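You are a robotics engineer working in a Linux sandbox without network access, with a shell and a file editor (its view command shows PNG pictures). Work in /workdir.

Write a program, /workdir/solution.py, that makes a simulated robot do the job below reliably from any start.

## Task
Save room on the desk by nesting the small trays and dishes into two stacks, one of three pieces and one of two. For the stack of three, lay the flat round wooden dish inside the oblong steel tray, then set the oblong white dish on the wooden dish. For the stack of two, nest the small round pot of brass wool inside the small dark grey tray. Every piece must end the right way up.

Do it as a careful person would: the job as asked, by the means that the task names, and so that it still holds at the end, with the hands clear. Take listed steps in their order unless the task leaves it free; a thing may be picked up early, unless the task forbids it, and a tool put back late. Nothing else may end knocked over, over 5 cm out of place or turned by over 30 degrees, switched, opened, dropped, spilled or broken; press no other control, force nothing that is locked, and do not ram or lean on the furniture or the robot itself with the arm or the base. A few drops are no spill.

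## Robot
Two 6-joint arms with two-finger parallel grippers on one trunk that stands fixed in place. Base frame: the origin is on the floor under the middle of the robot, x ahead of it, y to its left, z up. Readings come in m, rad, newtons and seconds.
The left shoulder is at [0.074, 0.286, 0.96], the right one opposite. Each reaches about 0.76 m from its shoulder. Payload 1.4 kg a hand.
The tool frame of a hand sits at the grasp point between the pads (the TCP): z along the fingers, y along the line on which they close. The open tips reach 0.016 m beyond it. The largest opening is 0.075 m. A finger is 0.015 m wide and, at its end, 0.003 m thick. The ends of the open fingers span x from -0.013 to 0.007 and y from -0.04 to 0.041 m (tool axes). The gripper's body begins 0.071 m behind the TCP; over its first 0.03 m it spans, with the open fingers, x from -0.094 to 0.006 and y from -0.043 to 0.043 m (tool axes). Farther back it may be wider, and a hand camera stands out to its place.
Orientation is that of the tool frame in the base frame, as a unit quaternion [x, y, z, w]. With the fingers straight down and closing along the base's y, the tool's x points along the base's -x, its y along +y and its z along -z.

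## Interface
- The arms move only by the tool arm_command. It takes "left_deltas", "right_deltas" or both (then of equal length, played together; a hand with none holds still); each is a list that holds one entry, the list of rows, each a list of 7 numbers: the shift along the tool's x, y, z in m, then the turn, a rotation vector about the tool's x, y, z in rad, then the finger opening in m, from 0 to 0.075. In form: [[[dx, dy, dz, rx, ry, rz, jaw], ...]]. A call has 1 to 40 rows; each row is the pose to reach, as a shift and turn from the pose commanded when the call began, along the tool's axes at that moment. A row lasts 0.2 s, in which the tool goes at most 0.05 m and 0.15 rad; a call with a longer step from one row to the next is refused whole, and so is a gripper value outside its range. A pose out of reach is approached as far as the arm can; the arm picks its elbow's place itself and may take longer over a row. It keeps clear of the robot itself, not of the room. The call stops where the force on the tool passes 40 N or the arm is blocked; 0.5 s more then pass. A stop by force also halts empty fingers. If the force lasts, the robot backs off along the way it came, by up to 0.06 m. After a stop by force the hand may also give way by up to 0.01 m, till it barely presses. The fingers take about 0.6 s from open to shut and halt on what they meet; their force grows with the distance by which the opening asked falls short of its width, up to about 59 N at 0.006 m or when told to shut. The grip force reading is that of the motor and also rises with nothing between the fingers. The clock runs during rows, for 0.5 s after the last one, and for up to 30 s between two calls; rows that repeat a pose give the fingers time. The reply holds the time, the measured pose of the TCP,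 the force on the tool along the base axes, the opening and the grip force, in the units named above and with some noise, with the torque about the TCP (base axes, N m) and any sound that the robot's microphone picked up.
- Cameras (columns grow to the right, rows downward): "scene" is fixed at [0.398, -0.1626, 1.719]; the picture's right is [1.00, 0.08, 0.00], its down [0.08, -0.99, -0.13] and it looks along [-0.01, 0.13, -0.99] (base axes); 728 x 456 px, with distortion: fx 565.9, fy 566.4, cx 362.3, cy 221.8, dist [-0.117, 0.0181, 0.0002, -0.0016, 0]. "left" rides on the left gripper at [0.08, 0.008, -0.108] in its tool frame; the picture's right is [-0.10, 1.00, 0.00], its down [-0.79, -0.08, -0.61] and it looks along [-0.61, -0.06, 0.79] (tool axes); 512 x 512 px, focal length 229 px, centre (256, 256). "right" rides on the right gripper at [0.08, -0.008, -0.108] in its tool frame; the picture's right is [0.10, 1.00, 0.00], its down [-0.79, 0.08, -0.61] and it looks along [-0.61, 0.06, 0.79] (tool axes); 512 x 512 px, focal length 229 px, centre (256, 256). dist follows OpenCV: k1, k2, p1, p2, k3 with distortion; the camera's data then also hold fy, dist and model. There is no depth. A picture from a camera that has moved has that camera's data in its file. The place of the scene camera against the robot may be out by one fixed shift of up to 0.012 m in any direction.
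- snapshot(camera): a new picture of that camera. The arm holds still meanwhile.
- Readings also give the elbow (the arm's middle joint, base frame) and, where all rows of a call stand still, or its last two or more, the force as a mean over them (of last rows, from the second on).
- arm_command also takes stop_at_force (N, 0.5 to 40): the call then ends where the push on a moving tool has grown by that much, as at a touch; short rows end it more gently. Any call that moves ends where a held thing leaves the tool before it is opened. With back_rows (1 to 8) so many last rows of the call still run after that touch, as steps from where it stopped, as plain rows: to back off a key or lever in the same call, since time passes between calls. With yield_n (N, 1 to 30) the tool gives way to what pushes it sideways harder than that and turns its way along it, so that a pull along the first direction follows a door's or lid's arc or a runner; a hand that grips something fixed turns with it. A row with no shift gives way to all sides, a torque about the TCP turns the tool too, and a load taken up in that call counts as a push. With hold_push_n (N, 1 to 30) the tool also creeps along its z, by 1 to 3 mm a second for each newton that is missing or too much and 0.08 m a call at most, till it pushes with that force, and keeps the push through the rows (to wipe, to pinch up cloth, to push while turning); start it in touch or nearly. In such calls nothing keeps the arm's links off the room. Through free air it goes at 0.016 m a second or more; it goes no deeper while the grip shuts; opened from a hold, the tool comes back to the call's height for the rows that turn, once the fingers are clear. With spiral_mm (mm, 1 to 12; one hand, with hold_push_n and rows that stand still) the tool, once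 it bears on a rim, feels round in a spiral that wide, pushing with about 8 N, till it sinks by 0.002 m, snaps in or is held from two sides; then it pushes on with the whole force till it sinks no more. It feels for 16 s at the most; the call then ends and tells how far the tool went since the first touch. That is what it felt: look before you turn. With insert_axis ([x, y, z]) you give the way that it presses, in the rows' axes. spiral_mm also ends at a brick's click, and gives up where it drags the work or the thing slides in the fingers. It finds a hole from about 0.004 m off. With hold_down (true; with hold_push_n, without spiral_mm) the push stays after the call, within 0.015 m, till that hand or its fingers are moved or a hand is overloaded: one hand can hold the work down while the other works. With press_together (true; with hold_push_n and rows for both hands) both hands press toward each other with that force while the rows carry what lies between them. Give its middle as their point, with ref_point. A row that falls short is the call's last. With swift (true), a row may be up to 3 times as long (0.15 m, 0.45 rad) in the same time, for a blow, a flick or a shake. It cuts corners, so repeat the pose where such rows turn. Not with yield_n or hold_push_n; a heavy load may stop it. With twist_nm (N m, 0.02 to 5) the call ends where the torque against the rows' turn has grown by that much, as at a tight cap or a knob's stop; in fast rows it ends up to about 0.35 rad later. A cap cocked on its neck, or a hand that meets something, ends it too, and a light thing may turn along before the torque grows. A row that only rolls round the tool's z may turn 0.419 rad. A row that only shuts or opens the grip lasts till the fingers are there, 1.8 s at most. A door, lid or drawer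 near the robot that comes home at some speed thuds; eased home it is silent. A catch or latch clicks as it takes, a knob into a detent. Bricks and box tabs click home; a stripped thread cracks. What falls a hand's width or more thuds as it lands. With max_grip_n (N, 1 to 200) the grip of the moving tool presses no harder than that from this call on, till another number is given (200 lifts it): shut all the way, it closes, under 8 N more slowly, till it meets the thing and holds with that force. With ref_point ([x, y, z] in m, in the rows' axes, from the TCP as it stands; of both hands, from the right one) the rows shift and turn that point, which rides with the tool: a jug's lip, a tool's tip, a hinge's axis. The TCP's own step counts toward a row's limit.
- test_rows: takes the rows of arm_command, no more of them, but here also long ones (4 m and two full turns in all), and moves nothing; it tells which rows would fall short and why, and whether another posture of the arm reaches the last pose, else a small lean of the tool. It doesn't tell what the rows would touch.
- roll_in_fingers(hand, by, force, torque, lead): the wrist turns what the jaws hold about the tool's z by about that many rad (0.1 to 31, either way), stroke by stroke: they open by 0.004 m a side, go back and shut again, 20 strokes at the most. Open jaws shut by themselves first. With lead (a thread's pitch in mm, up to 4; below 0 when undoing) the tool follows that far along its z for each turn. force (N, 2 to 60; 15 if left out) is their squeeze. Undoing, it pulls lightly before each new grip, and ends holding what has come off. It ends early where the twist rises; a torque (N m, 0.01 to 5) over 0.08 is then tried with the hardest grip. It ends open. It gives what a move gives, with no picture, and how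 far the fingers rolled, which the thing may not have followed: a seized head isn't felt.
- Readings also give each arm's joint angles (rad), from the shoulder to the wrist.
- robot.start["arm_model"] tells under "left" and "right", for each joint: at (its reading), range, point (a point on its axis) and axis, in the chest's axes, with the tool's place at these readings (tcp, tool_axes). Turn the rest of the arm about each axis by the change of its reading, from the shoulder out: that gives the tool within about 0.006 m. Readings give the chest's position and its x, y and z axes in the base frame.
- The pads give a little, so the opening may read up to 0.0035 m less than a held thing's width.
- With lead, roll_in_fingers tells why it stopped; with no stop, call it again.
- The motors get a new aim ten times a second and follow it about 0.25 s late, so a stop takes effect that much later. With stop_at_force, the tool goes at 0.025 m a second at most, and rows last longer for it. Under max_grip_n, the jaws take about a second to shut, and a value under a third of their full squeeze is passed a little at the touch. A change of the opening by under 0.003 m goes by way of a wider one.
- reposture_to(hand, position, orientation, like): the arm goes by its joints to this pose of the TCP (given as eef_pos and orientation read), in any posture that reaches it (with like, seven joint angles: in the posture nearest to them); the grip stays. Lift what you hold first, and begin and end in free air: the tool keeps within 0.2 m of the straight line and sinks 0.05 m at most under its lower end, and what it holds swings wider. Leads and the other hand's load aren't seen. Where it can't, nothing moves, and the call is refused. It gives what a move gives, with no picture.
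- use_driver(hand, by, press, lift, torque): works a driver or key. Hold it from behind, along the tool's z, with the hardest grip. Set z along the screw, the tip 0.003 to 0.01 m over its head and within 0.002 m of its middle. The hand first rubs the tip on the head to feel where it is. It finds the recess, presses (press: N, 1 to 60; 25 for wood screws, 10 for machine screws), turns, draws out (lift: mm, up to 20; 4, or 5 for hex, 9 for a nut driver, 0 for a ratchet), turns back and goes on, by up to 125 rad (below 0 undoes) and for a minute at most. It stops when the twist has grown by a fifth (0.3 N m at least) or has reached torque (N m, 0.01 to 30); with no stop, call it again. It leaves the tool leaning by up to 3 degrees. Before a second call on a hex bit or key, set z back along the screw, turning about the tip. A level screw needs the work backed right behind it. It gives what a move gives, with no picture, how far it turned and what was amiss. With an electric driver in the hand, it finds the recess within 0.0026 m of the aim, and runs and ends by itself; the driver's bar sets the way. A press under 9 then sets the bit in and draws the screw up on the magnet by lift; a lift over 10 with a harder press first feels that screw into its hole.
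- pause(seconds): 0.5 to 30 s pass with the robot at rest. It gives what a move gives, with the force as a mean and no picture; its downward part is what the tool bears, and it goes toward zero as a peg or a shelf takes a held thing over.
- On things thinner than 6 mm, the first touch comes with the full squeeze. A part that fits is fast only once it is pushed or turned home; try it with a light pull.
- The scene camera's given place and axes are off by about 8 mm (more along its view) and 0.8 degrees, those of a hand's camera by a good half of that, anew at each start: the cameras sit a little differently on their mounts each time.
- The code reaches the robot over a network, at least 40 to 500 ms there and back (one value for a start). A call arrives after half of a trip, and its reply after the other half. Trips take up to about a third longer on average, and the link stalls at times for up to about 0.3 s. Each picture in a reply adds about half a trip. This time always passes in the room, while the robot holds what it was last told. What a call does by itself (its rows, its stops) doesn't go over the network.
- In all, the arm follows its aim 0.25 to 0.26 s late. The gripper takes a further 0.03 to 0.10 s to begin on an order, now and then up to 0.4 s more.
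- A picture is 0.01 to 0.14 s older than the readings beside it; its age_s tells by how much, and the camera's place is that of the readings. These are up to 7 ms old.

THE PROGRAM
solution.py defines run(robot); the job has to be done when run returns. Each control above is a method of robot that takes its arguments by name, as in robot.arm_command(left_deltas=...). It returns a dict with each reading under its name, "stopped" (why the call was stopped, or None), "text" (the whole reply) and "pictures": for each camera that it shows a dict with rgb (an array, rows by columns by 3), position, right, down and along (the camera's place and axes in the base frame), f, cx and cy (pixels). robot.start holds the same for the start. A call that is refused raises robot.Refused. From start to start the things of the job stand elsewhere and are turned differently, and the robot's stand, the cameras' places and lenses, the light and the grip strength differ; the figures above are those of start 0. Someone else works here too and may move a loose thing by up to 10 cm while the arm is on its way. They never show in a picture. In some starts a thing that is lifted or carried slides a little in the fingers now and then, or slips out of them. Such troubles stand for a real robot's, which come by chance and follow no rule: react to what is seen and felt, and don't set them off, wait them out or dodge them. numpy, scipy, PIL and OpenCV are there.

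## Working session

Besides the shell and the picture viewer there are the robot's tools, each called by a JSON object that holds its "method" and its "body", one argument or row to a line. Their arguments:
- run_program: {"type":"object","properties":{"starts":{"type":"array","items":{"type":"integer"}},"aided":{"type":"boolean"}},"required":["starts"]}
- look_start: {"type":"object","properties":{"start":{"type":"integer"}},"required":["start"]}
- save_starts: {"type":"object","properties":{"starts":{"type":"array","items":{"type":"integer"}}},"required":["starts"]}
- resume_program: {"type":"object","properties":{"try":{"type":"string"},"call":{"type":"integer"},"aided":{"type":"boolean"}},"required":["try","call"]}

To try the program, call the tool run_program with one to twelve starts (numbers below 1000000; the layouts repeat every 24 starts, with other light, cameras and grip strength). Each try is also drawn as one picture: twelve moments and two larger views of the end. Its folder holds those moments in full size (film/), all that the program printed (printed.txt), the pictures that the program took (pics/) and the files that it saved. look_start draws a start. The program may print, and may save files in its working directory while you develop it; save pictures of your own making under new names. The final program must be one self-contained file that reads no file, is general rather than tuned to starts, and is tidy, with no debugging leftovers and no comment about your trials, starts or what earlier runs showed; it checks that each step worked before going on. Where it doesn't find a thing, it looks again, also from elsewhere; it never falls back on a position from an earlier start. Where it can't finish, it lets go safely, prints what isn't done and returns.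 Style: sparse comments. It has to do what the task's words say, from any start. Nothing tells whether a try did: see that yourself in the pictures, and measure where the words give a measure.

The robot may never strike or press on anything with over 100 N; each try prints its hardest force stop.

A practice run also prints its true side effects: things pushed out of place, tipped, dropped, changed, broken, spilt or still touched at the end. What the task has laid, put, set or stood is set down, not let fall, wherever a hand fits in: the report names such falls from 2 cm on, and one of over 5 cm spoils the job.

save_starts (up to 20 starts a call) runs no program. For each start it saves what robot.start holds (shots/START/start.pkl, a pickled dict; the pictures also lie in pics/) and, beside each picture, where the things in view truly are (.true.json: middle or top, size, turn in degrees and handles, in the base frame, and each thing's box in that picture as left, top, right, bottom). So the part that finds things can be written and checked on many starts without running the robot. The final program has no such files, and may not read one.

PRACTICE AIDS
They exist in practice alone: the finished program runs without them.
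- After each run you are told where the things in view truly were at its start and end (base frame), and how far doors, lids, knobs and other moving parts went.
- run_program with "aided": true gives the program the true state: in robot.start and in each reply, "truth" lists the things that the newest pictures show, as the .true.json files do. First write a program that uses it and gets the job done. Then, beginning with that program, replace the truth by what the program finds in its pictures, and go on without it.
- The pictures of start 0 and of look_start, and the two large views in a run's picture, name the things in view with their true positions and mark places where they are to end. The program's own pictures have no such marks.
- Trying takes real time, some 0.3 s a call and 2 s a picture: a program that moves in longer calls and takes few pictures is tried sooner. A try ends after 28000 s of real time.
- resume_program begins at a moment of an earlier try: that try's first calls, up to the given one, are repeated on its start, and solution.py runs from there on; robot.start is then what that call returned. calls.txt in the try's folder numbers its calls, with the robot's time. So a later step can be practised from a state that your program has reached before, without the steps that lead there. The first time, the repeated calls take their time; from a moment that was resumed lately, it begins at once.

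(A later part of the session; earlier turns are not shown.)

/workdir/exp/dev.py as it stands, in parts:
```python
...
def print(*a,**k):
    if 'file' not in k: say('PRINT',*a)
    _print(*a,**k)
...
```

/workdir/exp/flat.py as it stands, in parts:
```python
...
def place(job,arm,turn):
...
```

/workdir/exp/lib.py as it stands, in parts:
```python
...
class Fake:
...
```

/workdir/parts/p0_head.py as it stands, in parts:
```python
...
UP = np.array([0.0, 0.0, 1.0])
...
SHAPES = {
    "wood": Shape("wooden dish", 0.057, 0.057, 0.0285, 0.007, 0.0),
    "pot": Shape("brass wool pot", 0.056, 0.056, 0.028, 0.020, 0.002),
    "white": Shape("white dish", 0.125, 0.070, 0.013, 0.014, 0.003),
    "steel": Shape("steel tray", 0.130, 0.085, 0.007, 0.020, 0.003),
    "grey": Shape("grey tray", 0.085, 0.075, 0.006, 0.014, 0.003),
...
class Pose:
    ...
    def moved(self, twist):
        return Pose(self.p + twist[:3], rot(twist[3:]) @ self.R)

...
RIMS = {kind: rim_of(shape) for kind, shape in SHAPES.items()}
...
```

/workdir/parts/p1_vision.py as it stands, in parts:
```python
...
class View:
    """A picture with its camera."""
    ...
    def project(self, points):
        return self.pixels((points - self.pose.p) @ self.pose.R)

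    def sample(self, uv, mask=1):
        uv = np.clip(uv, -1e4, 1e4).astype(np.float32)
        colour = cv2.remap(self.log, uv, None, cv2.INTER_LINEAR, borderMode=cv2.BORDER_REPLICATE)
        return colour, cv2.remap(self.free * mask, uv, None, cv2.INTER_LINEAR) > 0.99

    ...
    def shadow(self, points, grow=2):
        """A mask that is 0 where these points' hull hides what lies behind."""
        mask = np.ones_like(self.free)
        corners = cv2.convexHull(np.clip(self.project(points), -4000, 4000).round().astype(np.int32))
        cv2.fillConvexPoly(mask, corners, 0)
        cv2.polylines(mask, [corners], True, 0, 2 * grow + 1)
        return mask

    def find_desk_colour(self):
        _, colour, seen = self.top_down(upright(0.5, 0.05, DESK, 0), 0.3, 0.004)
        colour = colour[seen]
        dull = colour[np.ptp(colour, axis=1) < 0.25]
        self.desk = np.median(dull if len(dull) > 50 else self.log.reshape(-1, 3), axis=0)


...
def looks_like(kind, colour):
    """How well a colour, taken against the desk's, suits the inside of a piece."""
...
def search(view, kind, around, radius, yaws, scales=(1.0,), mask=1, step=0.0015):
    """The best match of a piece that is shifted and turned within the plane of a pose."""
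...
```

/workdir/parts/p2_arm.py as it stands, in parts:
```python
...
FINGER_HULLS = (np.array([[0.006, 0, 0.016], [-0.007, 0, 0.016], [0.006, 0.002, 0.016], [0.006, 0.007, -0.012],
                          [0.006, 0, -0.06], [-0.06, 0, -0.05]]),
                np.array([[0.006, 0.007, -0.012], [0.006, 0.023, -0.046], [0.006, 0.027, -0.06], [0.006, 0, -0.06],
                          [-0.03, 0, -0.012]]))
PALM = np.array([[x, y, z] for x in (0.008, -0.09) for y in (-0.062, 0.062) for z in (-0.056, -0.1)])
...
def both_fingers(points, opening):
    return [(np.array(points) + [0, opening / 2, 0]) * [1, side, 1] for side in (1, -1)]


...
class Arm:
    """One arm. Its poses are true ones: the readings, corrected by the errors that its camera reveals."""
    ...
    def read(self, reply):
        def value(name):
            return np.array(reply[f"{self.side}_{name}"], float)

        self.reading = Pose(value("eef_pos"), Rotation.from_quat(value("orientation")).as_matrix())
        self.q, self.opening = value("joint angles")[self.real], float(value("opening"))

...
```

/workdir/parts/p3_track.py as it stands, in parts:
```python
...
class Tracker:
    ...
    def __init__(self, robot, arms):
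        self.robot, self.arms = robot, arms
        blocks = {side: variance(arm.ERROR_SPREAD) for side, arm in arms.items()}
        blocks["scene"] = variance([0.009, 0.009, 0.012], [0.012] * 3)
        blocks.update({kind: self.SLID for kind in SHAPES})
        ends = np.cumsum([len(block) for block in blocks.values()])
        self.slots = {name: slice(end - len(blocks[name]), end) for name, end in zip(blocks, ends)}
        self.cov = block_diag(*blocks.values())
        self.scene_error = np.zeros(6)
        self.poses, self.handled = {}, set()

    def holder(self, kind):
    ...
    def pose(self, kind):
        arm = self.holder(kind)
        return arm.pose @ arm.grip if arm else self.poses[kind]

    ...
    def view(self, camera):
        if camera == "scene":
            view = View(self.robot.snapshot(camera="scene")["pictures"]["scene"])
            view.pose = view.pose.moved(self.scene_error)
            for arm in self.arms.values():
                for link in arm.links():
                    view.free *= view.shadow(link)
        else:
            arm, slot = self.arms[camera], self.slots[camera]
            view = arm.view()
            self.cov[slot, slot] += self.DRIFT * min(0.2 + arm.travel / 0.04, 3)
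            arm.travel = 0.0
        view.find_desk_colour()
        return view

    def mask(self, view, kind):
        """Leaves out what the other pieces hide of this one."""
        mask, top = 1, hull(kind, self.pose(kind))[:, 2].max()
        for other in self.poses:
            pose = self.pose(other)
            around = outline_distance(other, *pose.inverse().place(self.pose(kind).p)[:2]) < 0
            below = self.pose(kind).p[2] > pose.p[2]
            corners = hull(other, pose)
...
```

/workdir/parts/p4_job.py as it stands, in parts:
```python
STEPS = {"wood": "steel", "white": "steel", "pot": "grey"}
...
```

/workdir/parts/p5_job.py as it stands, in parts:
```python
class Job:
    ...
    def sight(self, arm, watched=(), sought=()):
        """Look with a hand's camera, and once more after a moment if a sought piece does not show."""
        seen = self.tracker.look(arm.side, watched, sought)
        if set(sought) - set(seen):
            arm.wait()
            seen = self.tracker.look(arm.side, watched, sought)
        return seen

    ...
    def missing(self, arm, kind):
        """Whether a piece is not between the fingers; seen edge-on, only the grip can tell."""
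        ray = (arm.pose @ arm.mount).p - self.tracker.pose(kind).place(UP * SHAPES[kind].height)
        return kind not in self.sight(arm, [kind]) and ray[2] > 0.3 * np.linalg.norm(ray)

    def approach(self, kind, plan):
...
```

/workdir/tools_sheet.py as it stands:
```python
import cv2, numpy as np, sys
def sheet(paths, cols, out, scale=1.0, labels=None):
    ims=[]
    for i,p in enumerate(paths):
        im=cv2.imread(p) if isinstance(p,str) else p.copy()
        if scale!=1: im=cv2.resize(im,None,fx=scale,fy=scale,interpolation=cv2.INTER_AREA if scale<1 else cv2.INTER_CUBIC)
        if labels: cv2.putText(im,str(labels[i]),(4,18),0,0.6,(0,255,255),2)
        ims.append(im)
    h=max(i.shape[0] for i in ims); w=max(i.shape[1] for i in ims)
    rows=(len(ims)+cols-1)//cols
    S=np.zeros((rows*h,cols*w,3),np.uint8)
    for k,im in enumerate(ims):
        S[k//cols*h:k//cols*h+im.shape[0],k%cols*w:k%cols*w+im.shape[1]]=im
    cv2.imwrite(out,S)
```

View /workdir/viz/a.jpg

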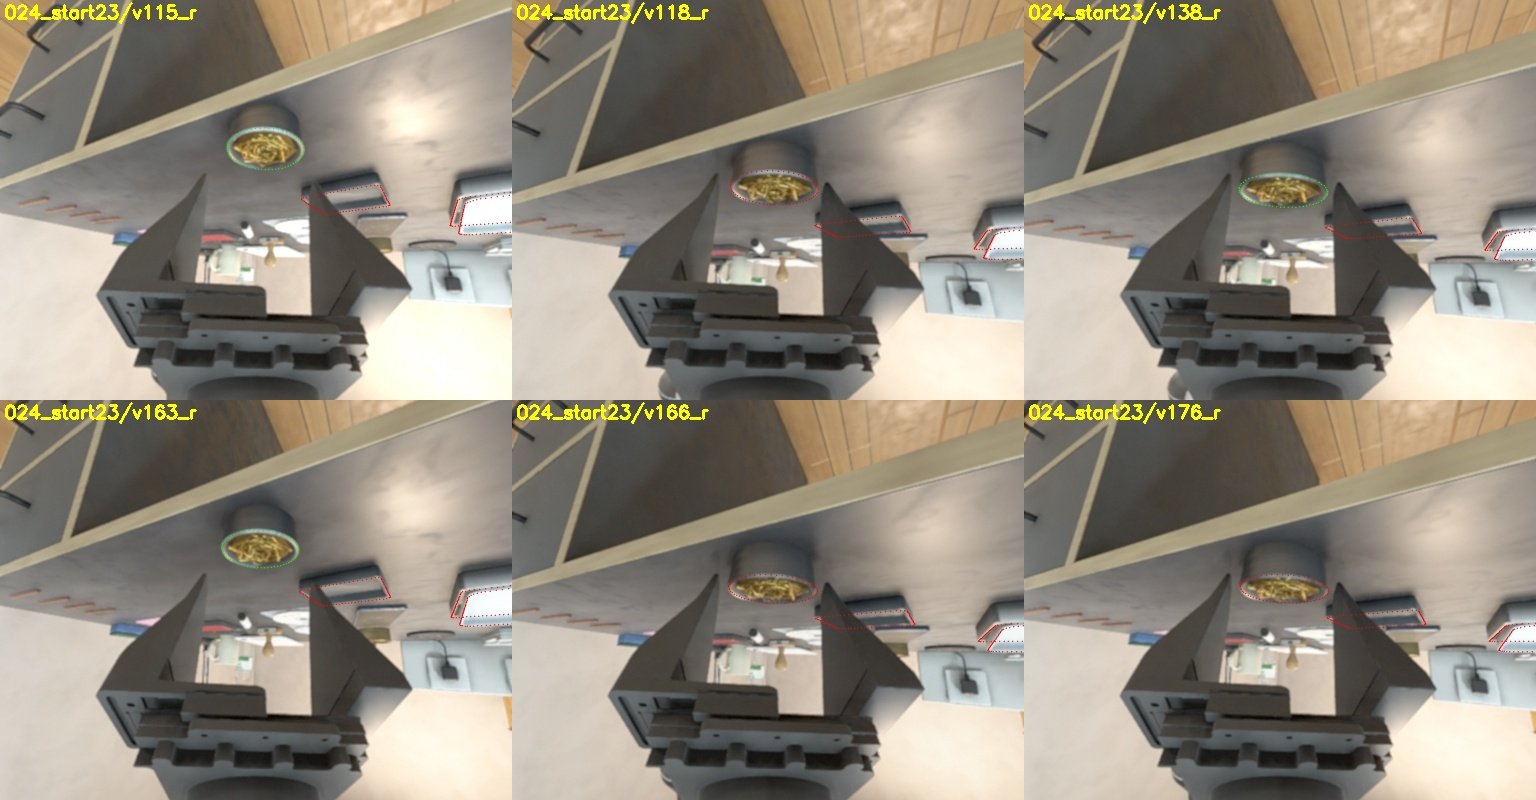

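```bash
cd /workdir; cat exp/lib.py; cat > exp/elev.py <<'E'
exec(open('exp/lib.py').read())
import re
rows=[]
for d in sorted(glob.glob('runs/01[5-9]*')+glob.glob('runs/02*')):
    try: D=pickle.load(open(d+'/rec.pkl','rb'))
    except Exception: continue
    if not D.get('looks') or 'watched' not in D['looks'][0]: continue
    say={int(l.split()[0]):l for l in open(d+'/say.txt') if re.match(r' *\d+ look',l)}
    rb=Fake(D['start']); arms={s:Arm(rb,s) for s in('left','right')}
    for L in D['looks']:
        c=L['camera']
        if c=='scene' or len(L['watched'])!=1 or L['sought'] or L['arms'][c]['held'] or L['n'] not in say: continue
        k=L['watched'][0]; x=L['arms'][c]; a=arms[c]
        a.error=x['error']; a.q,a.opening,a.reading,a.mount=x['q'],x['opening'],Pose(*x['reading']),Pose(*x['mount'])
        P=Pose(*L['poses'][k]); ray=(a.pose@a.mount).p-P.place(UP*SHAPES[k].height)
        m=re.search(k+r' q([\d.]+)',say[L['n']])
        v=View(D['calls'][L['n']-1][2]['pictures'][c]); v.pose=a.pose@a.mount; v.find_desk_colour()
        for part in [PALM] + [f for points in FINGER_HULLS for f in both_fingers(points, a.opening)]: v.free *= v.shadow(a.pose.place(part))
        col,seen=v.sample(v.project(P.place(RIMS[k][0]*[.5,.5,1]))[None])
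        col2,seen2=v.sample(v.project(P.moved(np.r_[a.pose.R[:,1]*0.07,0,0,0]).place(RIMS[k][0]*[.5,.5,1]))[None])
        rows.append((k,round(ray[2]/np.linalg.norm(ray),2),float(m[1]) if m else 0,round(float(looks_like(k,col-v.desk).mean()),2),d[5:],L['n']))
for k in STEPS:
    print(k,' '.join('%.2f:%.2f/%.2f'%r[1:4] for r in sorted(rows) if r[0]==k))
E
python exp/elev.py
```

```text
import sys,json,pickle,glob,time,os; sys.path.insert(0,'.')
from tools_sheet import sheet
for f in sorted(glob.glob('parts/p*.py')): exec(compile(open(f).read(),f,'exec'))
np.set_printoptions(precision=3,suppress=True,linewidth=200)
NAMES={'wood':'small wooden dish','steel':'steel rod tray','white':'weighing dish','pot':'brass wool tip cleaner','grey':'small grey tray'}
def truth_of(things):
    T={t['name']:t for t in things}
    return {k:np.array([*T[n]['centre'][:2],np.radians(T[n]['yaw'])]) for k,n in NAMES.items() if n in T}
class Fake:
    Refused=KeyboardInterrupt
    def __init__(s,start): s.start=start
wood 0.25:0.62/0.44 0.26:0.61/0.40 0.27:0.65/0.40 0.27:0.73/0.44 0.29:0.70/0.77 0.30:0.66/0.80 0.30:0.70/0.79 0.30:0.72/0.80 0.30:0.76/0.78 0.30:0.77/0.77 0.31:0.60/0.78 0.31:0.69/0.80 0.31:0.71/0.82 0.32:0.55/0.49 0.32:0.58/0.56 0.32:0.62/0.54 0.32:0.65/0.48 0.32:0.68/0.59 0.33:0.58/0.54 0.33:0.60/0.54 0.33:0.60/0.57 0.35:0.57/0.63 0.36:0.66/0.87 0.36:0.72/0.88 0.36:0.74/0.88 0.36:0.74/0.91 0.36:0.77/0.89 0.37:0.68/0.70 0.37:0.68/0.89 0.37:0.72/0.90 0.37:0.73/0.92 0.37:0.75/0.90 0.37:0.77/0.93 0.37:0.79/0.83 0.37:0.84/0.72 0.38:0.62/0.58 0.38:0.63/0.62 0.38:0.67/0.65 0.38:0.68/0.66 0.38:0.71/0.65 0.38:0.73/0.72 0.39:0.62/0.64 0.39:0.64/0.65 0.39:0.66/0.65 0.39:0.66/0.66 0.40:0.66/0.65 0.41:0.66/0.95 0.46:0.75/0.94 0.46:0.76/0.98 0.47:0.67/1.00 0.47:0.75/0.71 0.47:0.75/0.94 0.47:0.76/0.74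 0.47:0.76/0.78 0.47:0.76/0.96 0.47:0.87/0.94 0.48:0.72/0.74 0.48:0.74/0.80 0.48:0.75/0.71 0.48:0.75/0.92 0.48:0.76/0.80 0.48:0.76/0.90 0.48:0.77/0.78 0.48:0.83/0.78 0.49:0.77/0.92 0.53:0.74/1.00 0.53:0.76/0.95 0.54:0.57/1.00 0.54:0.59/1.00 0.54:0.65/1.00 0.55:0.71/0.95 0.55:0.82/0.90 0.56:0.75/0.92 0.56:0.76/0.97 0.59:0.71/1.00 0.61:0.69/1.00 0.63:0.73/1.00 0.63:0.78/1.00 0.64:0.71/1.00 0.64:0.77/0.97 0.65:0.64/1.00 0.66:0.75/0.98 0.67:0.75/1.00 0.67:0.82/1.00 0.68:0.75/1.00 0.68:0.76/0.99 0.68:0.85/1.00 0.70:0.67/1.00 0.70:0.75/1.00 0.70:0.81/1.00 0.71:0.69/1.00 0.72:0.76/1.00 0.73:0.75/1.00 0.73:0.80/1.00 0.74:0.76/0.99 0.77:0.64/1.00 0.79:0.79/1.00 0.80:0.69/1.00 0.82:0.58/1.00
white 0.38:0.83/0.64 0.60:0.82/0.72 0.61:0.77/0.64 0.61:0.88/0.69 0.64:0.84/0.74 0.64:0.91/0.67 0.64:0.93/0.52 0.65:0.88/0.76 0.66:0.91/0.61 0.68:0.85/0.71 0.70:0.73/0.71 0.71:0.88/0.74 0.72:0.64/0.78 0.72:0.68/0.79 0.72:0.68/0.80 0.72:0.73/0.77 0.74:0.86/0.68 0.78:0.59/0.71 0.78:0.80/0.66 0.78:0.93/0.64 0.79:0.72/0.73 0.79:0.76/0.67 0.79:0.89/0.70 0.79:0.90/0.71 0.80:0.87/0.54 0.80:0.88/0.63 0.81:0.74/0.61 0.81:0.76/0.63 0.81:0.79/0.68 0.81:0.81/0.67 0.81:0.85/0.59 0.81:0.87/0.56 0.83:0.88/0.62 0.84:0.84/0.72 0.84:0.90/0.66 0.90:0.95/0.94 0.92:0.84/0.63
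pot 0.17:0.74/0.88 0.17:0.78/0.93 0.18:0.61/1.00 0.18:0.63/1.00 0.19:0.64/1.00 0.23:0.85/0.95 0.24:0.75/0.87 0.26:0.73/0.91 0.27:0.68/0.97 0.29:0.72/0.90 0.30:0.00/0.91 0.30:0.65/0.90 0.30:0.67/0.98 0.30:0.74/0.93 0.30:0.76/0.94 0.31:0.00/0.91 0.31:0.00/0.91 0.31:0.00/0.93 0.31:0.00/0.93 0.31:0.00/0.93 0.31:0.00/0.94 0.31:0.00/0.94 0.31:0.00/0.94 0.31:0.00/0.94 0.31:0.00/0.95 0.31:0.00/0.96 0.31:0.00/0.96 0.31:0.00/0.96 0.31:0.00/0.96 0.31:0.00/0.96 0.31:0.00/0.97 0.31:0.00/0.97 0.31:0.00/0.98 0.31:0.00/0.98 0.31:0.71/0.98 0.32:0.00/0.93 0.32:0.00/0.94 0.32:0.00/0.95 0.32:0.00/0.96 0.32:0.00/0.96 0.32:0.00/0.96 0.32:0.00/0.96 0.32:0.00/0.99 0.32:0.00/0.99 0.32:0.56/0.96 0.36:0.70/0.89 0.36:0.71/0.98 0.36:0.85/0.99 0.37:0.00/0.97 0.37:0.57/0.97 0.38:0.00/0.98 0.38:0.73/1.00 0.38:0.73/1.00 0.41:0.80/0.92 0.42:0.79/0.99 0.43:0.75/0.97 0.44:0.78/0.99 0.44:0.84/0.92 0.45:0.66/1.00 0.45:0.67/1.00 0.45:0.70/0.99 0.45:0.87/0.91 0.46:0.69/0.93 0.46:0.79/1.00 0.47:0.88/0.99 0.55:0.77/0.97 0.57:0.75/1.00 0.58:0.80/1.00 0.64:0.75/0.98 0.64:0.87/0.97 0.64:0.91/0.99
```

```bash
cd /workdir; cp -r parts parts_ctx5; python - <<'E'
import re
def sub(f,a,b):
    s=open(f).read(); assert s.count(a)==1,(f,a,s.count(a)); open(f,'w').write(s.replace(a,b))
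sub('parts/p5_job.py','''        """Whether a piece is not between the fingers; seen edge-on, only the grip can tell."""
        ray = (arm.pose @ arm.mount).p - self.tracker.pose(kind).place(UP * SHAPES[kind].height)
        return kind not in self.sight(arm, [kind]) and ray[2] > 0.3 * np.linalg.norm(ray)
''','''        """Whether a piece is not between the fingers; seen edge-on, it may show by its colour only."""
        return kind not in self.sight(arm, [kind]) and not self.tracker.colour_shows(kind)
''')
sub('parts/p3_track.py','''        view.find_desk_colour()
        return view

''','''        view.find_desk_colour()
        self.latest = view
        return view

    def colour_shows(self, kind):
        """Whether the latest picture has a piece's colour where that piece should be."""
        view, inner = self.latest, self.pose(kind).place(RIMS[kind][0] * [0.5, 0.5, 1])
        return looks_like(kind, view.sample(view.project(inner)[None])[0] - view.desk).mean() > 0.15

''')
sub('parts/p3_track.py','''        self.poses, self.handled = {}, set()
''','''        self.poses, self.handled, self.latest = {}, set(), None
''')
E
./build.sh exp/dev.py; python -c "import solution"; tail -3 solution.py
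```

```text
    try: _run(Recorder(robot))
    except Exception: say(traceback.format_exc()); print(traceback.format_exc()[-300:])
    finally: pickle.dump(dict(start=robot.start,calls=DEV['calls'],looks=DEV.get('looks')),open('rec.pkl','wb'))
```

{"method": "run_program", "body": {
  "starts": [47,58,51,40,41,42,43,44,45,46,48,49]
}}

```text
start 47: the program ran to its end; ended at 218 s after 122 calls; force stops 0; side effects: none; picture: runs/025_start47/film.png
truly, at the start (base frame, m): small wooden dish middle [0.66, -0.24, 0.753], turned 37.0 degrees; steel rod tray middle [0.53, 0.091, 0.76], turned 54.0 degrees; weighing dish middle [0.346, 0.104, 0.757], turned 130.0 degrees; brass wool tip cleaner middle [0.521, -0.194, 0.76], turned 149.0 degrees; small grey tray middle [0.597, -0.064, 0.757], turned -36.0 degrees; rechargeable battery middle [0.177, 0.247, 0.757], turned -45.0 degrees; rechargeable battery middle [0.212, 0.283, 0.757], turned -45.0 degrees; rechargeable battery middle [0.248, 0.318, 0.757], turned -45.0 degrees; solder wire reel middle [0.385, 0.322, 0.764], turned -45.0 degrees; small copper square middle [0.52, 0.279, 0.764], turned -37.0 degrees; heatproof tile middle [0.52, 0.279, 0.756], turned -45.0 degrees; soldering iron lead middle [0.364, 0.443, 0.757]
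truly, at the end (base frame, m): steel rod tray middle [0.528, 0.093, 0.76], turned 54.0 degrees; weighing dish middle [0.534, 0.094, 0.771], turned -126.0 degrees; brass wool tip cleaner middle [0.598, -0.063, 0.764], turned 159.0 degrees; small grey tray middle [0.597, -0.064, 0.757], turned -36.0 degrees; soldering iron lead middle [0.364, 0.443, 0.757]; rechargeable battery middle [0.248, 0.318, 0.757], turned -45.0 degrees; solder wire reel middle [0.385, 0.322, 0.764], turned -45.0 degrees; soldering heat dial middle [0.43, 0.563, 0.79], turned to 0.0 degrees (shut 0.0, open 240.0); rechargeable battery middle [0.212, 0.283, 0.757], turned -45.0 degrees; soldering station switch middle [0.471, 0.535, 0.786], turned to -11.0 degrees (shut -11.0, open 11.0); soldering iron middle [0.539, 0.487, 0.788], turned -45.0 degrees; rechargeable battery middle [0.177, 0.247, 0.757], turned -45.0 degrees; soldering iron rest middle [0.52, 0.47, 0.772], turned -45.0 degrees; soldering station middle [0.491, 0.605, 0.797], turned -45.0 degrees; small copper square middle [0.52, 0.279, 0.764], turned -37.0 degrees; heatproof tile middle [0.52, 0.279, 0.756], turned -45.0 degrees
truly, parts that move: soldering heat dial turns from 0 (shut) to 240 (open) degrees: 0 at the start, 0 to 0 on the way, 0 at the end; soldering station switch turns from -11 (shut) to 11 (open) degrees: -11 at the start, -11 to -11 on the way, -11 at the end
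Both stacks are done.

start 58: the program ran to its end; ended at 171 s after 104 calls; force stops 0; side effects: none; picture: runs/025_start58/film.png
truly, at the start (base frame, m): small wooden dish middle [0.581, -0.163, 0.753], turned 93.0 degrees; steel rod tray middle [0.434, 0.031, 0.76], turned -131.0 degrees; weighing dish middle [0.262, 0.122, 0.757], turned 63.0 degrees; brass wool tip cleaner middle [0.493, -0.073, 0.76], turned 95.0 degrees; small grey tray middle [0.588, -0.027, 0.757], turned 145.0 degrees; small copper square middle [0.449, 0.35, 0.764], turned -37.0 degrees; heatproof tile middle [0.449, 0.35, 0.756], turned -45.0 degrees; solder wire reel middle [0.315, 0.392, 0.764], turned -45.0 degrees; mobile phone middle [0.633, 0.159, 0.754], turned -52.0 degrees; rechargeable battery middle [0.177, 0.389, 0.757], turned -45.0 degrees; photos disc middle [0.704, 0.053, 0.756], turned -25.0 degrees; photos disc holder middle [0.704, 0.053, 0.754], turned -38.0 degrees
truly, at the end (base frame, m): steel rod tray middle [0.434, 0.031, 0.76], turned -131.0 degrees; weighing dish middle [0.443, 0.04, 0.772], turned 49.0 degrees; brass wool tip cleaner middle [0.59, -0.026, 0.764], turned 94.0 degrees; small grey tray middle [0.588, -0.027, 0.757], turned 145.0 degrees; solder wire reel middle [0.315, 0.392, 0.764], turned -45.0 degrees; soldering iron lead middle [0.294, 0.513, 0.757]; rechargeable battery middle [0.177, 0.389, 0.757], turned -45.0 degrees; soldering iron middle [0.468, 0.557, 0.788], turned -45.0 degrees; small copper square middle [0.449, 0.35, 0.764], turned -37.0 degrees; heatproof tile middle [0.449, 0.35, 0.756], turned -45.0 degrees; rechargeable battery middle [0.141, 0.353, 0.757], turned -45.0 degrees;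 soldering station switch middle [0.4, 0.605, 0.786], turned to -11.0 degrees (shut -11.0, open 11.0); soldering iron rest middle [0.449, 0.541, 0.772], turned -45.0 degrees; soldering station middle [0.421, 0.675, 0.797], turned -45.0 degrees; battery charger middle [0.612, 0.499, 0.763], turned -45.0 degrees; battery charger plug middle [0.653, 0.639, 0.842], turned -45.0 degrees
truly, parts that move: soldering station switch turns from -11 (shut) to 11 (open) degrees: -11 at the start, -11 to -11 on the way, -11 at the end; soldering heat dial turns from 0 (shut) to 240 (open) degrees: 0 at the start, 0 to 0 on the way, 0 at the end
Both stacks are done.

start 51: the program ran to its end; ended at 174 s after 107 calls; force stops 0; side effects: none; picture: runs/025_start51/film.png
truly, at the start (base frame, m): small wooden dish middle [0.527, -0.228, 0.753], turned -22.0 degrees; steel rod tray middle [0.417, 0.092, 0.76], turned -45.0 degrees; weighing dish middle [0.312, 0.063, 0.757], turned 137.0 degrees; brass wool tip cleaner middle [0.4, -0.144, 0.76], turned -75.0 degrees; small grey tray middle [0.595, -0.132, 0.757], turned -47.0 degrees; small copper square middle [0.414, 0.315, 0.764], turned -37.0 degrees; solder wire reel middle [0.279, 0.357, 0.764], turned -45.0 degrees; heatproof tile middle [0.414, 0.315, 0.756], turned -45.0 degrees; rechargeable battery middle [0.141, 0.353, 0.757], turned -45.0 degrees; mobile phone middle [0.598, 0.124, 0.754], turned -52.0 degrees
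truly, at the end (base frame, m): steel rod tray middle [0.414, 0.089, 0.76], turned -45.0 degrees; weighing dish middle [0.418, 0.091, 0.771], turned 134.0 degrees; brass wool tip cleaner middle [0.593, -0.131, 0.764], turned -98.0 degrees; small grey tray middle [0.595, -0.132, 0.757], turned -47.0 degrees; solder wire reel middle [0.279, 0.357, 0.764], turned -45.0 degrees; soldering iron lead middle [0.258, 0.478, 0.757]; soldering iron middle [0.433, 0.522, 0.788], turned -45.0 degrees; soldering station switch middle [0.365, 0.57, 0.786], turned to -11.0 degrees (shut -11.0, open 11.0); soldering heat dial middle [0.324, 0.598, 0.79], turned to 0.0 degrees (shut 0.0, open 240.0); soldering iron rest middle [0.414, 0.506, 0.772], turned -45.0 degrees; small copper square middle [0.414, 0.315, 0.764], turned -37.0 degrees; rechargeable battery middle [0.141, 0.353, 0.757], turned -45.0 degrees; heatproof tile middle [0.414, 0.315, 0.756], turned -45.0 degrees; soldering station middle [0.385, 0.64, 0.797], turned -45.0 degrees; battery charger middle [0.576, 0.463, 0.763], turned -45.0 degrees
truly, parts that move: soldering station switch turns from -11 (shut) to 11 (open) degrees: -11 at the start, -11 to -11 on the way, -11 at the end; soldering heat dial turns from 0 (shut) to 240 (open) degrees: 0 at the start, 0 to 0 on the way, 0 at the end
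Both stacks are done.

start 40: the program ran to its end; ended at 197 s after 122 calls; force stops 0; side effects: none; picture: runs/025_start40/film.png
truly, at the start (base frame, m): small wooden dish middle [0.663, -0.186, 0.753], turned 155.0 degrees; steel rod tray middle [0.54, 0.156, 0.76], turned -128.0 degrees; weighing dish middle [0.382, 0.085, 0.757], turned 169.0 degrees; brass wool tip cleaner middle [0.583, -0.119, 0.76], turned 74.0 degrees; small grey tray middle [0.552, -0.01, 0.757], turned 49.0 degrees; solder wire reel middle [0.35, 0.357, 0.764], turned -45.0 degrees; rechargeable battery middle [0.177, 0.318, 0.757], turned -45.0 degrees; small copper square middle [0.484, 0.315, 0.764], turned -37.0 degrees; rechargeable battery middle [0.212, 0.354, 0.757], turned -45.0 degrees; heatproof tile middle [0.484, 0.315, 0.756], turned -45.0 degrees; mobile phone middle [0.668, 0.124, 0.754], turned -52.0 degrees; soldering iron lead middle [0.329, 0.478, 0.757]
truly, at the end (base frame, m): steel rod tray middle [0.541, 0.157, 0.76], turned -128.0 degrees; weighing dish middle [0.544, 0.16, 0.771], turned -128.0 degrees; brass wool tip cleaner middle [0.552, -0.01, 0.764], turned 70.0 degrees; small grey tray middle [0.552, -0.01, 0.757], turned 49.0 degrees; solder wire reel middle [0.35, 0.357, 0.764], turned -45.0 degrees; soldering iron lead middle [0.329, 0.478, 0.757]; rechargeable battery middle [0.212, 0.354, 0.757], turned -45.0 degrees; soldering heat dial middle [0.395, 0.599, 0.79], turned to 0.0 degrees (shut 0.0, open 240.0); soldering iron middle [0.503, 0.522, 0.788], turned -45.0 degrees; rechargeable battery middle [0.177, 0.318, 0.757], turned -45.0 degrees; soldering station switch middle [0.435, 0.57, 0.786], turned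 to -11.0 degrees (shut -11.0, open 11.0); soldering iron rest middle [0.484, 0.506, 0.772], turned -45.0 degrees; small copper square middle [0.484, 0.315, 0.764], turned -37.0 degrees; rechargeable battery middle [0.141, 0.283, 0.757], turned -45.0 degrees; heatproof tile middle [0.484, 0.315, 0.756], turned -45.0 degrees; soldering station middle [0.456, 0.64, 0.797], turned -45.0 degrees
truly, parts that move: soldering heat dial turns from 0 (shut) to 240 (open) degrees: 0 at the start, 0 to 0 on the way, 0 at the end; soldering station switch turns from -11 (shut) to 11 (open) degrees: -11 at the start, -11 to -11 on the way, -11 at the end
Both stacks are done.

start 41: the program ran to its end; ended at 191 s after 102 calls; force stops 0; side effects: none; picture: runs/025_start41/film.png
truly, at the start (base frame, m): small wooden dish middle [0.518, -0.252, 0.753], turned 4.0 degrees; steel rod tray middle [0.482, 0.11, 0.76], turned -146.0 degrees; weighing dish middle [0.264, 0.021, 0.757], turned -113.0 degrees; brass wool tip cleaner middle [0.459, -0.166, 0.76], turned -63.0 degrees; small grey tray middle [0.538, -0.093, 0.757], turned 40.0 degrees; rechargeable battery middle [0.141, 0.283, 0.757], turned -45.0 degrees; solder wire reel middle [0.315, 0.322, 0.764], turned -45.0 degrees; rechargeable battery middle [0.177, 0.318, 0.757], turned -45.0 degrees; small copper square middle [0.449, 0.279, 0.764], turned -37.0 degrees; heatproof tile middle [0.449, 0.279, 0.756], turned -45.0 degrees; mobile phone middle [0.633, 0.088, 0.754], turned -52.0 degrees
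truly, at the end (base frame, m): steel rod tray middle [0.482, 0.11, 0.76], turned -147.0 degrees; weighing dish middle [0.486, 0.112, 0.772], turned 33.0 degrees; brass wool tip cleaner middle [0.537, -0.093, 0.764], turned -90.0 degrees; small grey tray middle [0.538, -0.093, 0.757], turned 39.0 degrees; soldering iron lead middle [0.294, 0.443, 0.757]; solder wire reel middle [0.315, 0.322, 0.764], turned -45.0 degrees; soldering iron middle [0.468, 0.487, 0.788], turned -45.0 degrees; soldering iron rest middle [0.449, 0.47, 0.772], turned -45.0 degrees; soldering station middle [0.421, 0.605, 0.797], turned -45.0 degrees; small copper square middle [0.449, 0.279, 0.764], turned -37.0 degrees; heatproof tile middle [0.449, 0.279, 0.756], turned -45.0 degrees; soldering station plug middle [0.511, 0.709, 0.842], turned -45.0 degrees; battery charger middle [0.612, 0.428, 0.763], turned -45.0 degrees; soldering station cord middle [0.51, 0.667, 0.768]
Both stacks are done.

start 42: the program ran to its end; ended at 175 s after 102 calls; force stops 0; side effects: none; picture: runs/025_start42/film.png
truly, at the start (base frame, m): small wooden dish middle [0.583, -0.191, 0.753], turned -111.0 degrees; steel rod tray middle [0.51, 0.091, 0.76], turned 137.0 degrees; weighing dish middle [0.317, 0.163, 0.757], turned 165.0 degrees; brass wool tip cleaner middle [0.458, -0.127, 0.76], turned -4.0 degrees; small grey tray middle [0.637, -0.087, 0.757], turned -143.0 degrees; solder wire reel middle [0.35, 0.357, 0.764], turned -45.0 degrees; small copper square middle [0.484, 0.315, 0.764], turned -37.0 degrees; rechargeable battery middle [0.177, 0.318, 0.757], turned -45.0 degrees; heatproof tile middle [0.484, 0.315, 0.756], turned -45.0 degrees; rechargeable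 battery middle [0.212, 0.354, 0.757], turned -45.0 degrees; mobile phone middle [0.668, 0.124, 0.754], turned -52.0 degrees; soldering iron lead middle [0.329, 0.478, 0.757]
truly, at the end (base frame, m): steel rod tray middle [0.509, 0.092, 0.76], turned 137.0 degrees; weighing dish middle [0.511, 0.091, 0.771], turned 137.0 degrees; brass wool tip cleaner middle [0.642, -0.085, 0.764], turned -6.0 degrees; small grey tray middle [0.637, -0.087, 0.757], turned -143.0 degrees; solder wire reel middle [0.35, 0.357, 0.764], turned -45.0 degrees; soldering iron lead middle [0.329, 0.478, 0.757]; rechargeable battery middle [0.212, 0.354, 0.757], turned -45.0 degrees; rechargeable battery middle [0.177, 0.318, 0.757], turned -45.0 degrees; soldering iron middle [0.503, 0.522, 0.788], turned -45.0 degrees; soldering station switch middle [0.435, 0.57, 0.786], turned to -11.0 degrees (shut -11.0, open 11.0); small copper square middle [0.484, 0.315, 0.764], turned -37.0 degrees; heatproof tile middle [0.484, 0.315, 0.756], turned -45.0 degrees; soldering iron rest middle [0.484, 0.506, 0.772], turned -45.0 degrees; soldering station middle [0.456, 0.64, 0.797], turned -45.0 degrees; battery charger middle [0.647, 0.463, 0.763], turned -45.0 degrees; copper pyramid frame middle [0.09, 0.741, 0.809], turned -45.0 degrees
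truly, parts that move: soldering heat dial turns from 0 (shut) to 240 (open) degrees: 0 at the start, 0 to 0 on the way, 0 at the end; soldering station switch turns from -11 (shut) to 11 (open) degrees: -11 at the start, -11 to -11 on the way, -11 at the end
Both stacks are done.

start 43: the program ran to its end; ended at 229 s after 139 calls; force stops 0; side effects: none; picture: runs/025_start43/film.png
truly, at the start (base frame, m): small wooden dish middle [0.624, -0.2, 0.753], turned -138.0 degrees; steel rod tray middle [0.535, 0.01, 0.76], turned -52.0 degrees; weighing dish middle [0.351, 0.109, 0.757], turned 162.0 degrees; brass wool tip cleaner middle [0.476, -0.09, 0.76], turned -171.0 degrees; small grey tray middle [0.64, -0.083, 0.757], turned 137.0 degrees; rechargeable battery middle [0.177, 0.247, 0.757], turned -45.0 degrees; rechargeable battery middle [0.212, 0.283, 0.757], turned -45.0 degrees; solder wire reel middle [0.385, 0.322, 0.764], turned -45.0 degrees; rechargeable battery middle [0.248, 0.318, 0.757], turned -45.0 degrees; small copper square middle [0.52, 0.279, 0.764], turned -37.0 degrees; heatproof tile middle [0.52, 0.279, 0.756], turned -45.0 degrees; soldering iron lead middle [0.364, 0.443, 0.757]; soldering iron middle [0.539, 0.487, 0.788], turned -45.0 degrees; mobile phone middle [0.704, 0.088, 0.754], turned -52.0 degrees; soldering iron rest middle [0.52, 0.47, 0.772], turned -45.0 degrees
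truly, at the end (base frame, m): steel rod tray middle [0.537, 0.012, 0.76], turned -52.0 degrees; weighing dish middle [0.54, 0.008, 0.771], turned 129.0 degrees; brass wool tip cleaner middle [0.644, -0.081, 0.764], turned -177.0 degrees; small grey tray middle [0.64, -0.083, 0.757], turned 137.0 degrees; soldering iron lead middle [0.364, 0.443, 0.757]; rechargeable battery middle [0.248, 0.318, 0.757], turned -45.0 degrees; solder wire reel middle [0.385, 0.322, 0.764], turned -45.0 degrees; rechargeable battery middle [0.212, 0.283, 0.757], turned -45.0 degrees; soldering station switch middle [0.471, 0.535, 0.786], turned to -11.0 degrees (shut -11.0, open 11.0); soldering iron middle [0.539, 0.487, 0.788], turned -45.0 degrees; rechargeable battery middle [0.177, 0.247, 0.757], turned -45.0 degrees; soldering iron rest middle [0.52, 0.47, 0.772], turned -45.0 degrees; soldering station middle [0.491, 0.605, 0.797], turned -45.0 degrees; small copper square middle [0.52, 0.279, 0.764], turned -37.0 degrees; heatproof tile middle [0.52, 0.279, 0.756], turned -45.0 degrees; copper pyramid frame middle [0.125, 0.706, 0.809], turned -45.0 degrees
truly, parts that move: soldering heat dial turns from 0 (shut) to 240 (open) degrees: 0 at the start, 0 to 0 on the way, 0 at the end; soldering station switch turns from -11 (shut) to 11 (open) degrees: -11 at the start, -11 to -11 on the way, -11 at the end
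Setback: the white dish does not sit in the fingers as it should.
Both stacks are done.

start 44: the program ran to its end; ended at 174 s after 95 calls; force stops 0; side effects: none; picture: runs/025_start44/film.png
truly, at the start (base frame, m): small wooden dish middle [0.586, -0.209, 0.753], turned -51.0 degrees; steel rod tray middle [0.491, 0.097, 0.76], turned -48.0 degrees; weighing dish middle [0.347, 0.03, 0.757], turned 39.0 degrees; brass wool tip cleaner middle [0.506, -0.129, 0.76], turned -167.0 degrees; small grey tray middle [0.593, -0.004, 0.757], turned 137.0 degrees; rechargeable battery middle [0.177, 0.247, 0.757], turned -45.0 degrees; rechargeable battery middle [0.212, 0.283, 0.757], turned -45.0 degrees; rechargeable battery middle [0.248, 0.318, 0.757], turned -45.0 degrees; solder wire reel middle [0.385, 0.322, 0.764], turned -45.0 degrees; small copper square middle [0.52, 0.279, 0.764], turned -37.0 degrees; heatproof tile middle [0.52, 0.279, 0.756], turned -45.0 degrees; soldering iron lead middle [0.364, 0.443, 0.757]
truly, at the end (base frame, m): small wooden dish middle [0.486, 0.092, 0.757], turned -18.0 degrees; steel rod tray middle [0.491, 0.097, 0.76], turned -48.0 degrees; weighing dish middle [0.494, 0.094, 0.771], turned -48.0 degrees; brass wool tip cleaner middle [0.592, -0.004, 0.764], turned -158.0 degrees; small grey tray middle [0.593, -0.004, 0.757], turned 137.0 degrees; soldering iron lead middle [0.364, 0.443, 0.757]; rechargeable battery middle [0.248, 0.318, 0.757], turned -45.0 degrees; solder wire reel middle [0.385, 0.322, 0.764], turned -45.0 degrees; soldering heat dial middle [0.43, 0.563, 0.79], turned to 0.0 degrees (shut 0.0, open 240.0); rechargeable battery middle [0.212, 0.283, 0.757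], turned -45.0 degrees; soldering station switch middle [0.471, 0.535, 0.786], turned to -11.0 degrees (shut -11.0, open 11.0); soldering iron middle [0.539, 0.487, 0.788], turned -45.0 degrees; rechargeable battery middle [0.177, 0.247, 0.757], turned -45.0 degrees; soldering iron rest middle [0.52, 0.47, 0.772], turned -45.0 degrees; soldering station middle [0.491, 0.605, 0.797], turned -45.0 degrees; small copper square middle [0.52, 0.279, 0.764], turned -37.0 degrees
truly, parts that move: soldering station switch turns from -11 (shut) to 11 (open) degrees: -11 at the start, -11 to -11 on the way, -11 at the end; soldering heat dial turns from 0 (shut) to 240 (open) degrees: 0 at the start, 0 to 0 on the way, 0 at the end
Both stacks are done.

start 45: the program ran to its end; ended at 160 s after 97 calls; force stops 0; side effects: none; picture: runs/025_start45/film.png
truly, at the start (base frame, m): small wooden dish middle [0.572, -0.172, 0.753], turned 42.0 degrees; steel rod tray middle [0.485, 0.06, 0.76], turned 136.0 degrees; weighing dish middle [0.3, 0.097, 0.757], turned -35.0 degrees; brass wool tip cleaner middle [0.487, -0.081, 0.76], turned 122.0 degrees; small grey tray middle [0.587, -0.039, 0.757], turned 159.0 degrees; rechargeable battery middle [0.177, 0.318, 0.757], turned -45.0 degrees; rechargeable battery middle [0.212, 0.354, 0.757], turned -45.0 degrees; solder wire reel middle [0.35, 0.357, 0.764], turned -45.0 degrees; small copper square middle [0.484, 0.315, 0.764], turned -37.0 degrees; heatproof tile middle [0.484, 0.315, 0.756], turned -45.0 degrees
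truly, at the end (base frame, m): steel rod tray middle [0.485, 0.06, 0.76], turned 136.0 degrees; weighing dish middle [0.489, 0.056, 0.771], turned -43.0 degrees; brass wool tip cleaner middle [0.586, -0.04, 0.764], turned 121.0 degrees; small grey tray middle [0.587, -0.039, 0.757], turned 159.0 degrees; solder wire reel middle [0.35, 0.357, 0.764], turned -45.0 degrees; soldering iron lead middle [0.329, 0.478, 0.757]; rechargeable battery middle [0.212, 0.354, 0.757], turned -45.0 degrees; soldering heat dial middle [0.395, 0.599, 0.79], turned to 0.0 degrees (shut 0.0, open 240.0); soldering iron middle [0.503, 0.522, 0.788], turned -45.0 degrees; rechargeable battery middle [0.177, 0.318, 0.757], turned -45.0 degrees; soldering station switch middle [0.435, 0.57, 0.786], turned to -11.0 degrees (shut -11.0, open 11.0); soldering iron rest middle [0.484, 0.506, 0.772], turned -45.0 degrees; small copper square middle [0.484, 0.315, 0.764], turned -37.0 degrees; rechargeable battery middle [0.141, 0.283, 0.757], turned -45.0 degrees; heatproof tile middle [0.484, 0.315, 0.756], turned -45.0 degrees; soldering station middle [0.456, 0.64, 0.797], turned -45.0 degrees
truly, parts that move: soldering heat dial turns from 0 (shut) to 240 (open) degrees: 0 at the start, 0 to 0 on the way, 0 at the end; soldering station switch turns from -11 (shut) to 11 (open) degrees: -11 at the start, -11 to -11 on the way, -11 at the end
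Both stacks are done.

start 46: the program ran to its end; ended at 157 s after 97 calls; force stops 0; side effects: none; picture: runs/025_start46/film.png
truly, at the start (base frame, m): small wooden dish middle [0.511, -0.184, 0.753], turned 130.0 degrees; steel rod tray middle [0.458, 0.089, 0.76], turned -48.0 degrees; weighing dish middle [0.235, 0.151, 0.757], turned -127.0 degrees; brass wool tip cleaner middle [0.386, -0.006, 0.76], turned -50.0 degrees; small grey tray middle [0.535, -0.051, 0.757], turned 5.0 degrees; solder wire reel middle [0.315, 0.393, 0.764], turned -45.0 degrees; small copper square middle [0.449, 0.35, 0.764], turned -37.0 degrees; heatproof tile middle [0.449, 0.35, 0.756], turned -45.0 degrees; rechargeable battery middle [0.177, 0.389, 0.757], turned -45.0 degrees; mobile phone middle [0.633, 0.159, 0.754], turned -52.0 degrees
truly, at the end (base frame, m): steel rod tray middle [0.462, 0.092, 0.76], turned -48.0 degrees; weighing dish middle [0.46, 0.087, 0.771], turned -48.0 degrees; brass wool tip cleaner middle [0.533, -0.052, 0.764], turned -36.0 degrees; small grey tray middle [0.535, -0.051, 0.757], turned 5.0 degrees; solder wire reel middle [0.315, 0.393, 0.764], turned -45.0 degrees; soldering iron lead middle [0.293, 0.514, 0.757]; rechargeable battery middle [0.177, 0.389, 0.757], turned -45.0 degrees; soldering iron middle [0.468, 0.558, 0.788], turned -45.0 degrees; small copper square middle [0.449, 0.35, 0.764], turned -37.0 degrees; heatproof tile middle [0.449, 0.35, 0.756], turned -45.0 degrees; soldering iron rest middle [0.449, 0.541, 0.772], turned -45.0 degrees
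truly, parts that move: soldering station switch turns from -11 (shut) to 11 (open) degrees: -11 at the start, -11 to -11 on the way, -11 at the end; soldering heat dial turns from 0 (shut) to 240 (open) degrees: 0 at the start, 0 to 0 on the way, 0 at the end
Both stacks are done.

start 48: the program ran to its end; ended at 195 s after 102 calls; force stops 0; side effects: none; picture: runs/025_start48/film.png
truly, at the start (base frame, m): small wooden dish middle [0.66, -0.237, 0.753], turned 16.0 degrees; steel rod tray middle [0.462, 0.105, 0.76], turned -138.0 degrees; weighing dish middle [0.334, -0.001, 0.757], turned -131.0 degrees; brass wool tip cleaner middle [0.468, -0.173, 0.76], turned -21.0 degrees; small grey tray middle [0.593, -0.11, 0.757], turned -142.0 degrees; small copper square middle [0.449, 0.279, 0.764], turned -37.0 degrees; solder wire reel middle [0.315, 0.322, 0.764], turned -45.0 degrees; heatproof tile middle [0.449, 0.279, 0.756], turned -45.0 degrees; rechargeable battery middle [0.141, 0.283, 0.757], turned -45.0 degrees; rechargeable battery middle [0.177, 0.318, 0.757], turned -45.0 degrees; mobile phone middle [0.633, 0.088, 0.754], turned -52.0 degrees; soldering iron lead middle [0.294, 0.443, 0.757]; soldering iron middle [0.468, 0.487, 0.788], turned -45.0 degrees; soldering iron rest middle [0.449, 0.47, 0.772], turned -45.0 degrees; photos disc middle [0.704, -0.018, 0.756], turned -25.0 degrees; photos disc holder middle [0.704, -0.018, 0.754], turned -38.0 degrees
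truly, at the end (base frame, m): steel rod tray middle [0.461, 0.107, 0.76], turned -137.0 degrees; weighing dish middle [0.467, 0.106, 0.771], turned 43.0 degrees; brass wool tip cleaner middle [0.595, -0.108, 0.764], turned -19.0 degrees; small grey tray middle [0.593, -0.109, 0.757], turned -141.0 degrees; soldering iron lead middle [0.294, 0.443, 0.757]; solder wire reel middle [0.315, 0.322, 0.764], turned -45.0 degrees; soldering heat dial middle [0.359, 0.563, 0.79], turned to 0.0 degrees (shut 0.0, open 240.0); soldering iron middle [0.468, 0.487, 0.788], turned -45.0 degrees; soldering station switch middle [0.4, 0.535, 0.786], turned to -11.0 degrees (shut -11.0, open 11.0); rechargeable battery middle [0.177, 0.318, 0.757], turned -45.0 degrees; soldering iron rest middle [0.449, 0.47, 0.772], turned -45.0 degrees; soldering station middle [0.421, 0.605, 0.797], turned -45.0 degrees; small copper square middle [0.449, 0.279, 0.764], turned -37.0 degrees; rechargeable battery middle [0.141, 0.283, 0.757], turned -45.0 degrees; heatproof tile middle [0.449, 0.279, 0.756], turned -45.0 degrees; soldering station plug middle [0.511, 0.709, 0.842], turned -45.0 degrees
truly, parts that move: soldering heat dial turns from 0 (shut) to 240 (open) degrees: 0 at the start, 0 to 0 on the way, 0 at the end; soldering station switch turns from -11 (shut) to 11 (open) degrees: -11 at the start, -11 to -11 on the way, -11 at the end
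Both stacks are done.

start 49: the program ran to its end; ended at 150 s after 93 calls; force stops 0; side effects: none; picture: runs/025_start49/film.png
truly, at the start (base frame, m): small wooden dish middle [0.503, -0.225, 0.753], turned 167.0 degrees; steel rod tray middle [0.486, 0.09, 0.76], turned -139.0 degrees; weighing dish middle [0.296, 0.142, 0.757], turned -5.0 degrees; brass wool tip cleaner middle [0.338, -0.057, 0.76], turned -119.0 degrees; small grey tray middle [0.589, -0.107, 0.757], turned -158.0 degrees; solder wire reel middle [0.315, 0.322, 0.764], turned -45.0 degrees; small copper square middle [0.449, 0.279, 0.764], turned -37.0 degrees; heatproof tile middle [0.449, 0.279, 0.756], turned -45.0 degrees; rechargeable battery middle [0.141, 0.283, 0.757], turned -45.0 degrees; rechargeable battery middle [0.177, 0.318, 0.757], turned -45.0 degrees; soldering iron lead middle [0.294, 0.443, 0.757]; mobile phone middle [0.633, 0.088, 0.754], turned -52.0 degrees; soldering iron middle [0.468, 0.487, 0.788], turned -45.0 degrees; soldering iron rest middle [0.449, 0.47, 0.772], turned -45.0 degrees
truly, at the end (base frame, m): steel rod tray middle [0.485, 0.09, 0.76], turned -139.0 degrees; weighing dish middle [0.487, 0.095, 0.771], turned 41.0 degrees; brass wool tip cleaner middle [0.589, -0.107, 0.764], turned -171.0 degrees; small grey tray middle [0.589, -0.107, 0.757], turned -158.0 degrees; soldering iron lead middle [0.294, 0.443, 0.757]; soldering heat dial middle [0.359, 0.563, 0.79], turned to 0.0 degrees (shut 0.0, open 240.0); solder wire reel middle [0.315, 0.322, 0.764], turned -45.0 degrees; soldering station switch middle [0.4, 0.535, 0.786], turned to -11.0 degrees (shut -11.0, open 11.0); soldering iron middle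 [0.468, 0.487, 0.788], turned -45.0 degrees; rechargeable battery middle [0.177, 0.318, 0.757], turned -45.0 degrees; soldering iron rest middle [0.449, 0.47, 0.772], turned -45.0 degrees; soldering station middle [0.421, 0.605, 0.797], turned -45.0 degrees; small copper square middle [0.449, 0.279, 0.764], turned -37.0 degrees; rechargeable battery middle [0.141, 0.283, 0.757], turned -45.0 degrees; heatproof tile middle [0.449, 0.279, 0.756], turned -45.0 degrees; soldering station plug middle [0.511, 0.709, 0.842], turned -45.0 degrees
truly, parts that move: soldering heat dial turns from 0 (shut) to 240 (open) degrees: 0 at the start, 0 to 0 on the way, 0 at the end; soldering station switch turns from -11 (shut) to 11 (open) degrees: -11 at the start, -11 to -11 on the way, -11 at the end; left contact spring slides from 0 (shut) to 4 (open) mm: -0 at the start, -0 to -0 on the way, -0 at the end
Both stacks are done.
```

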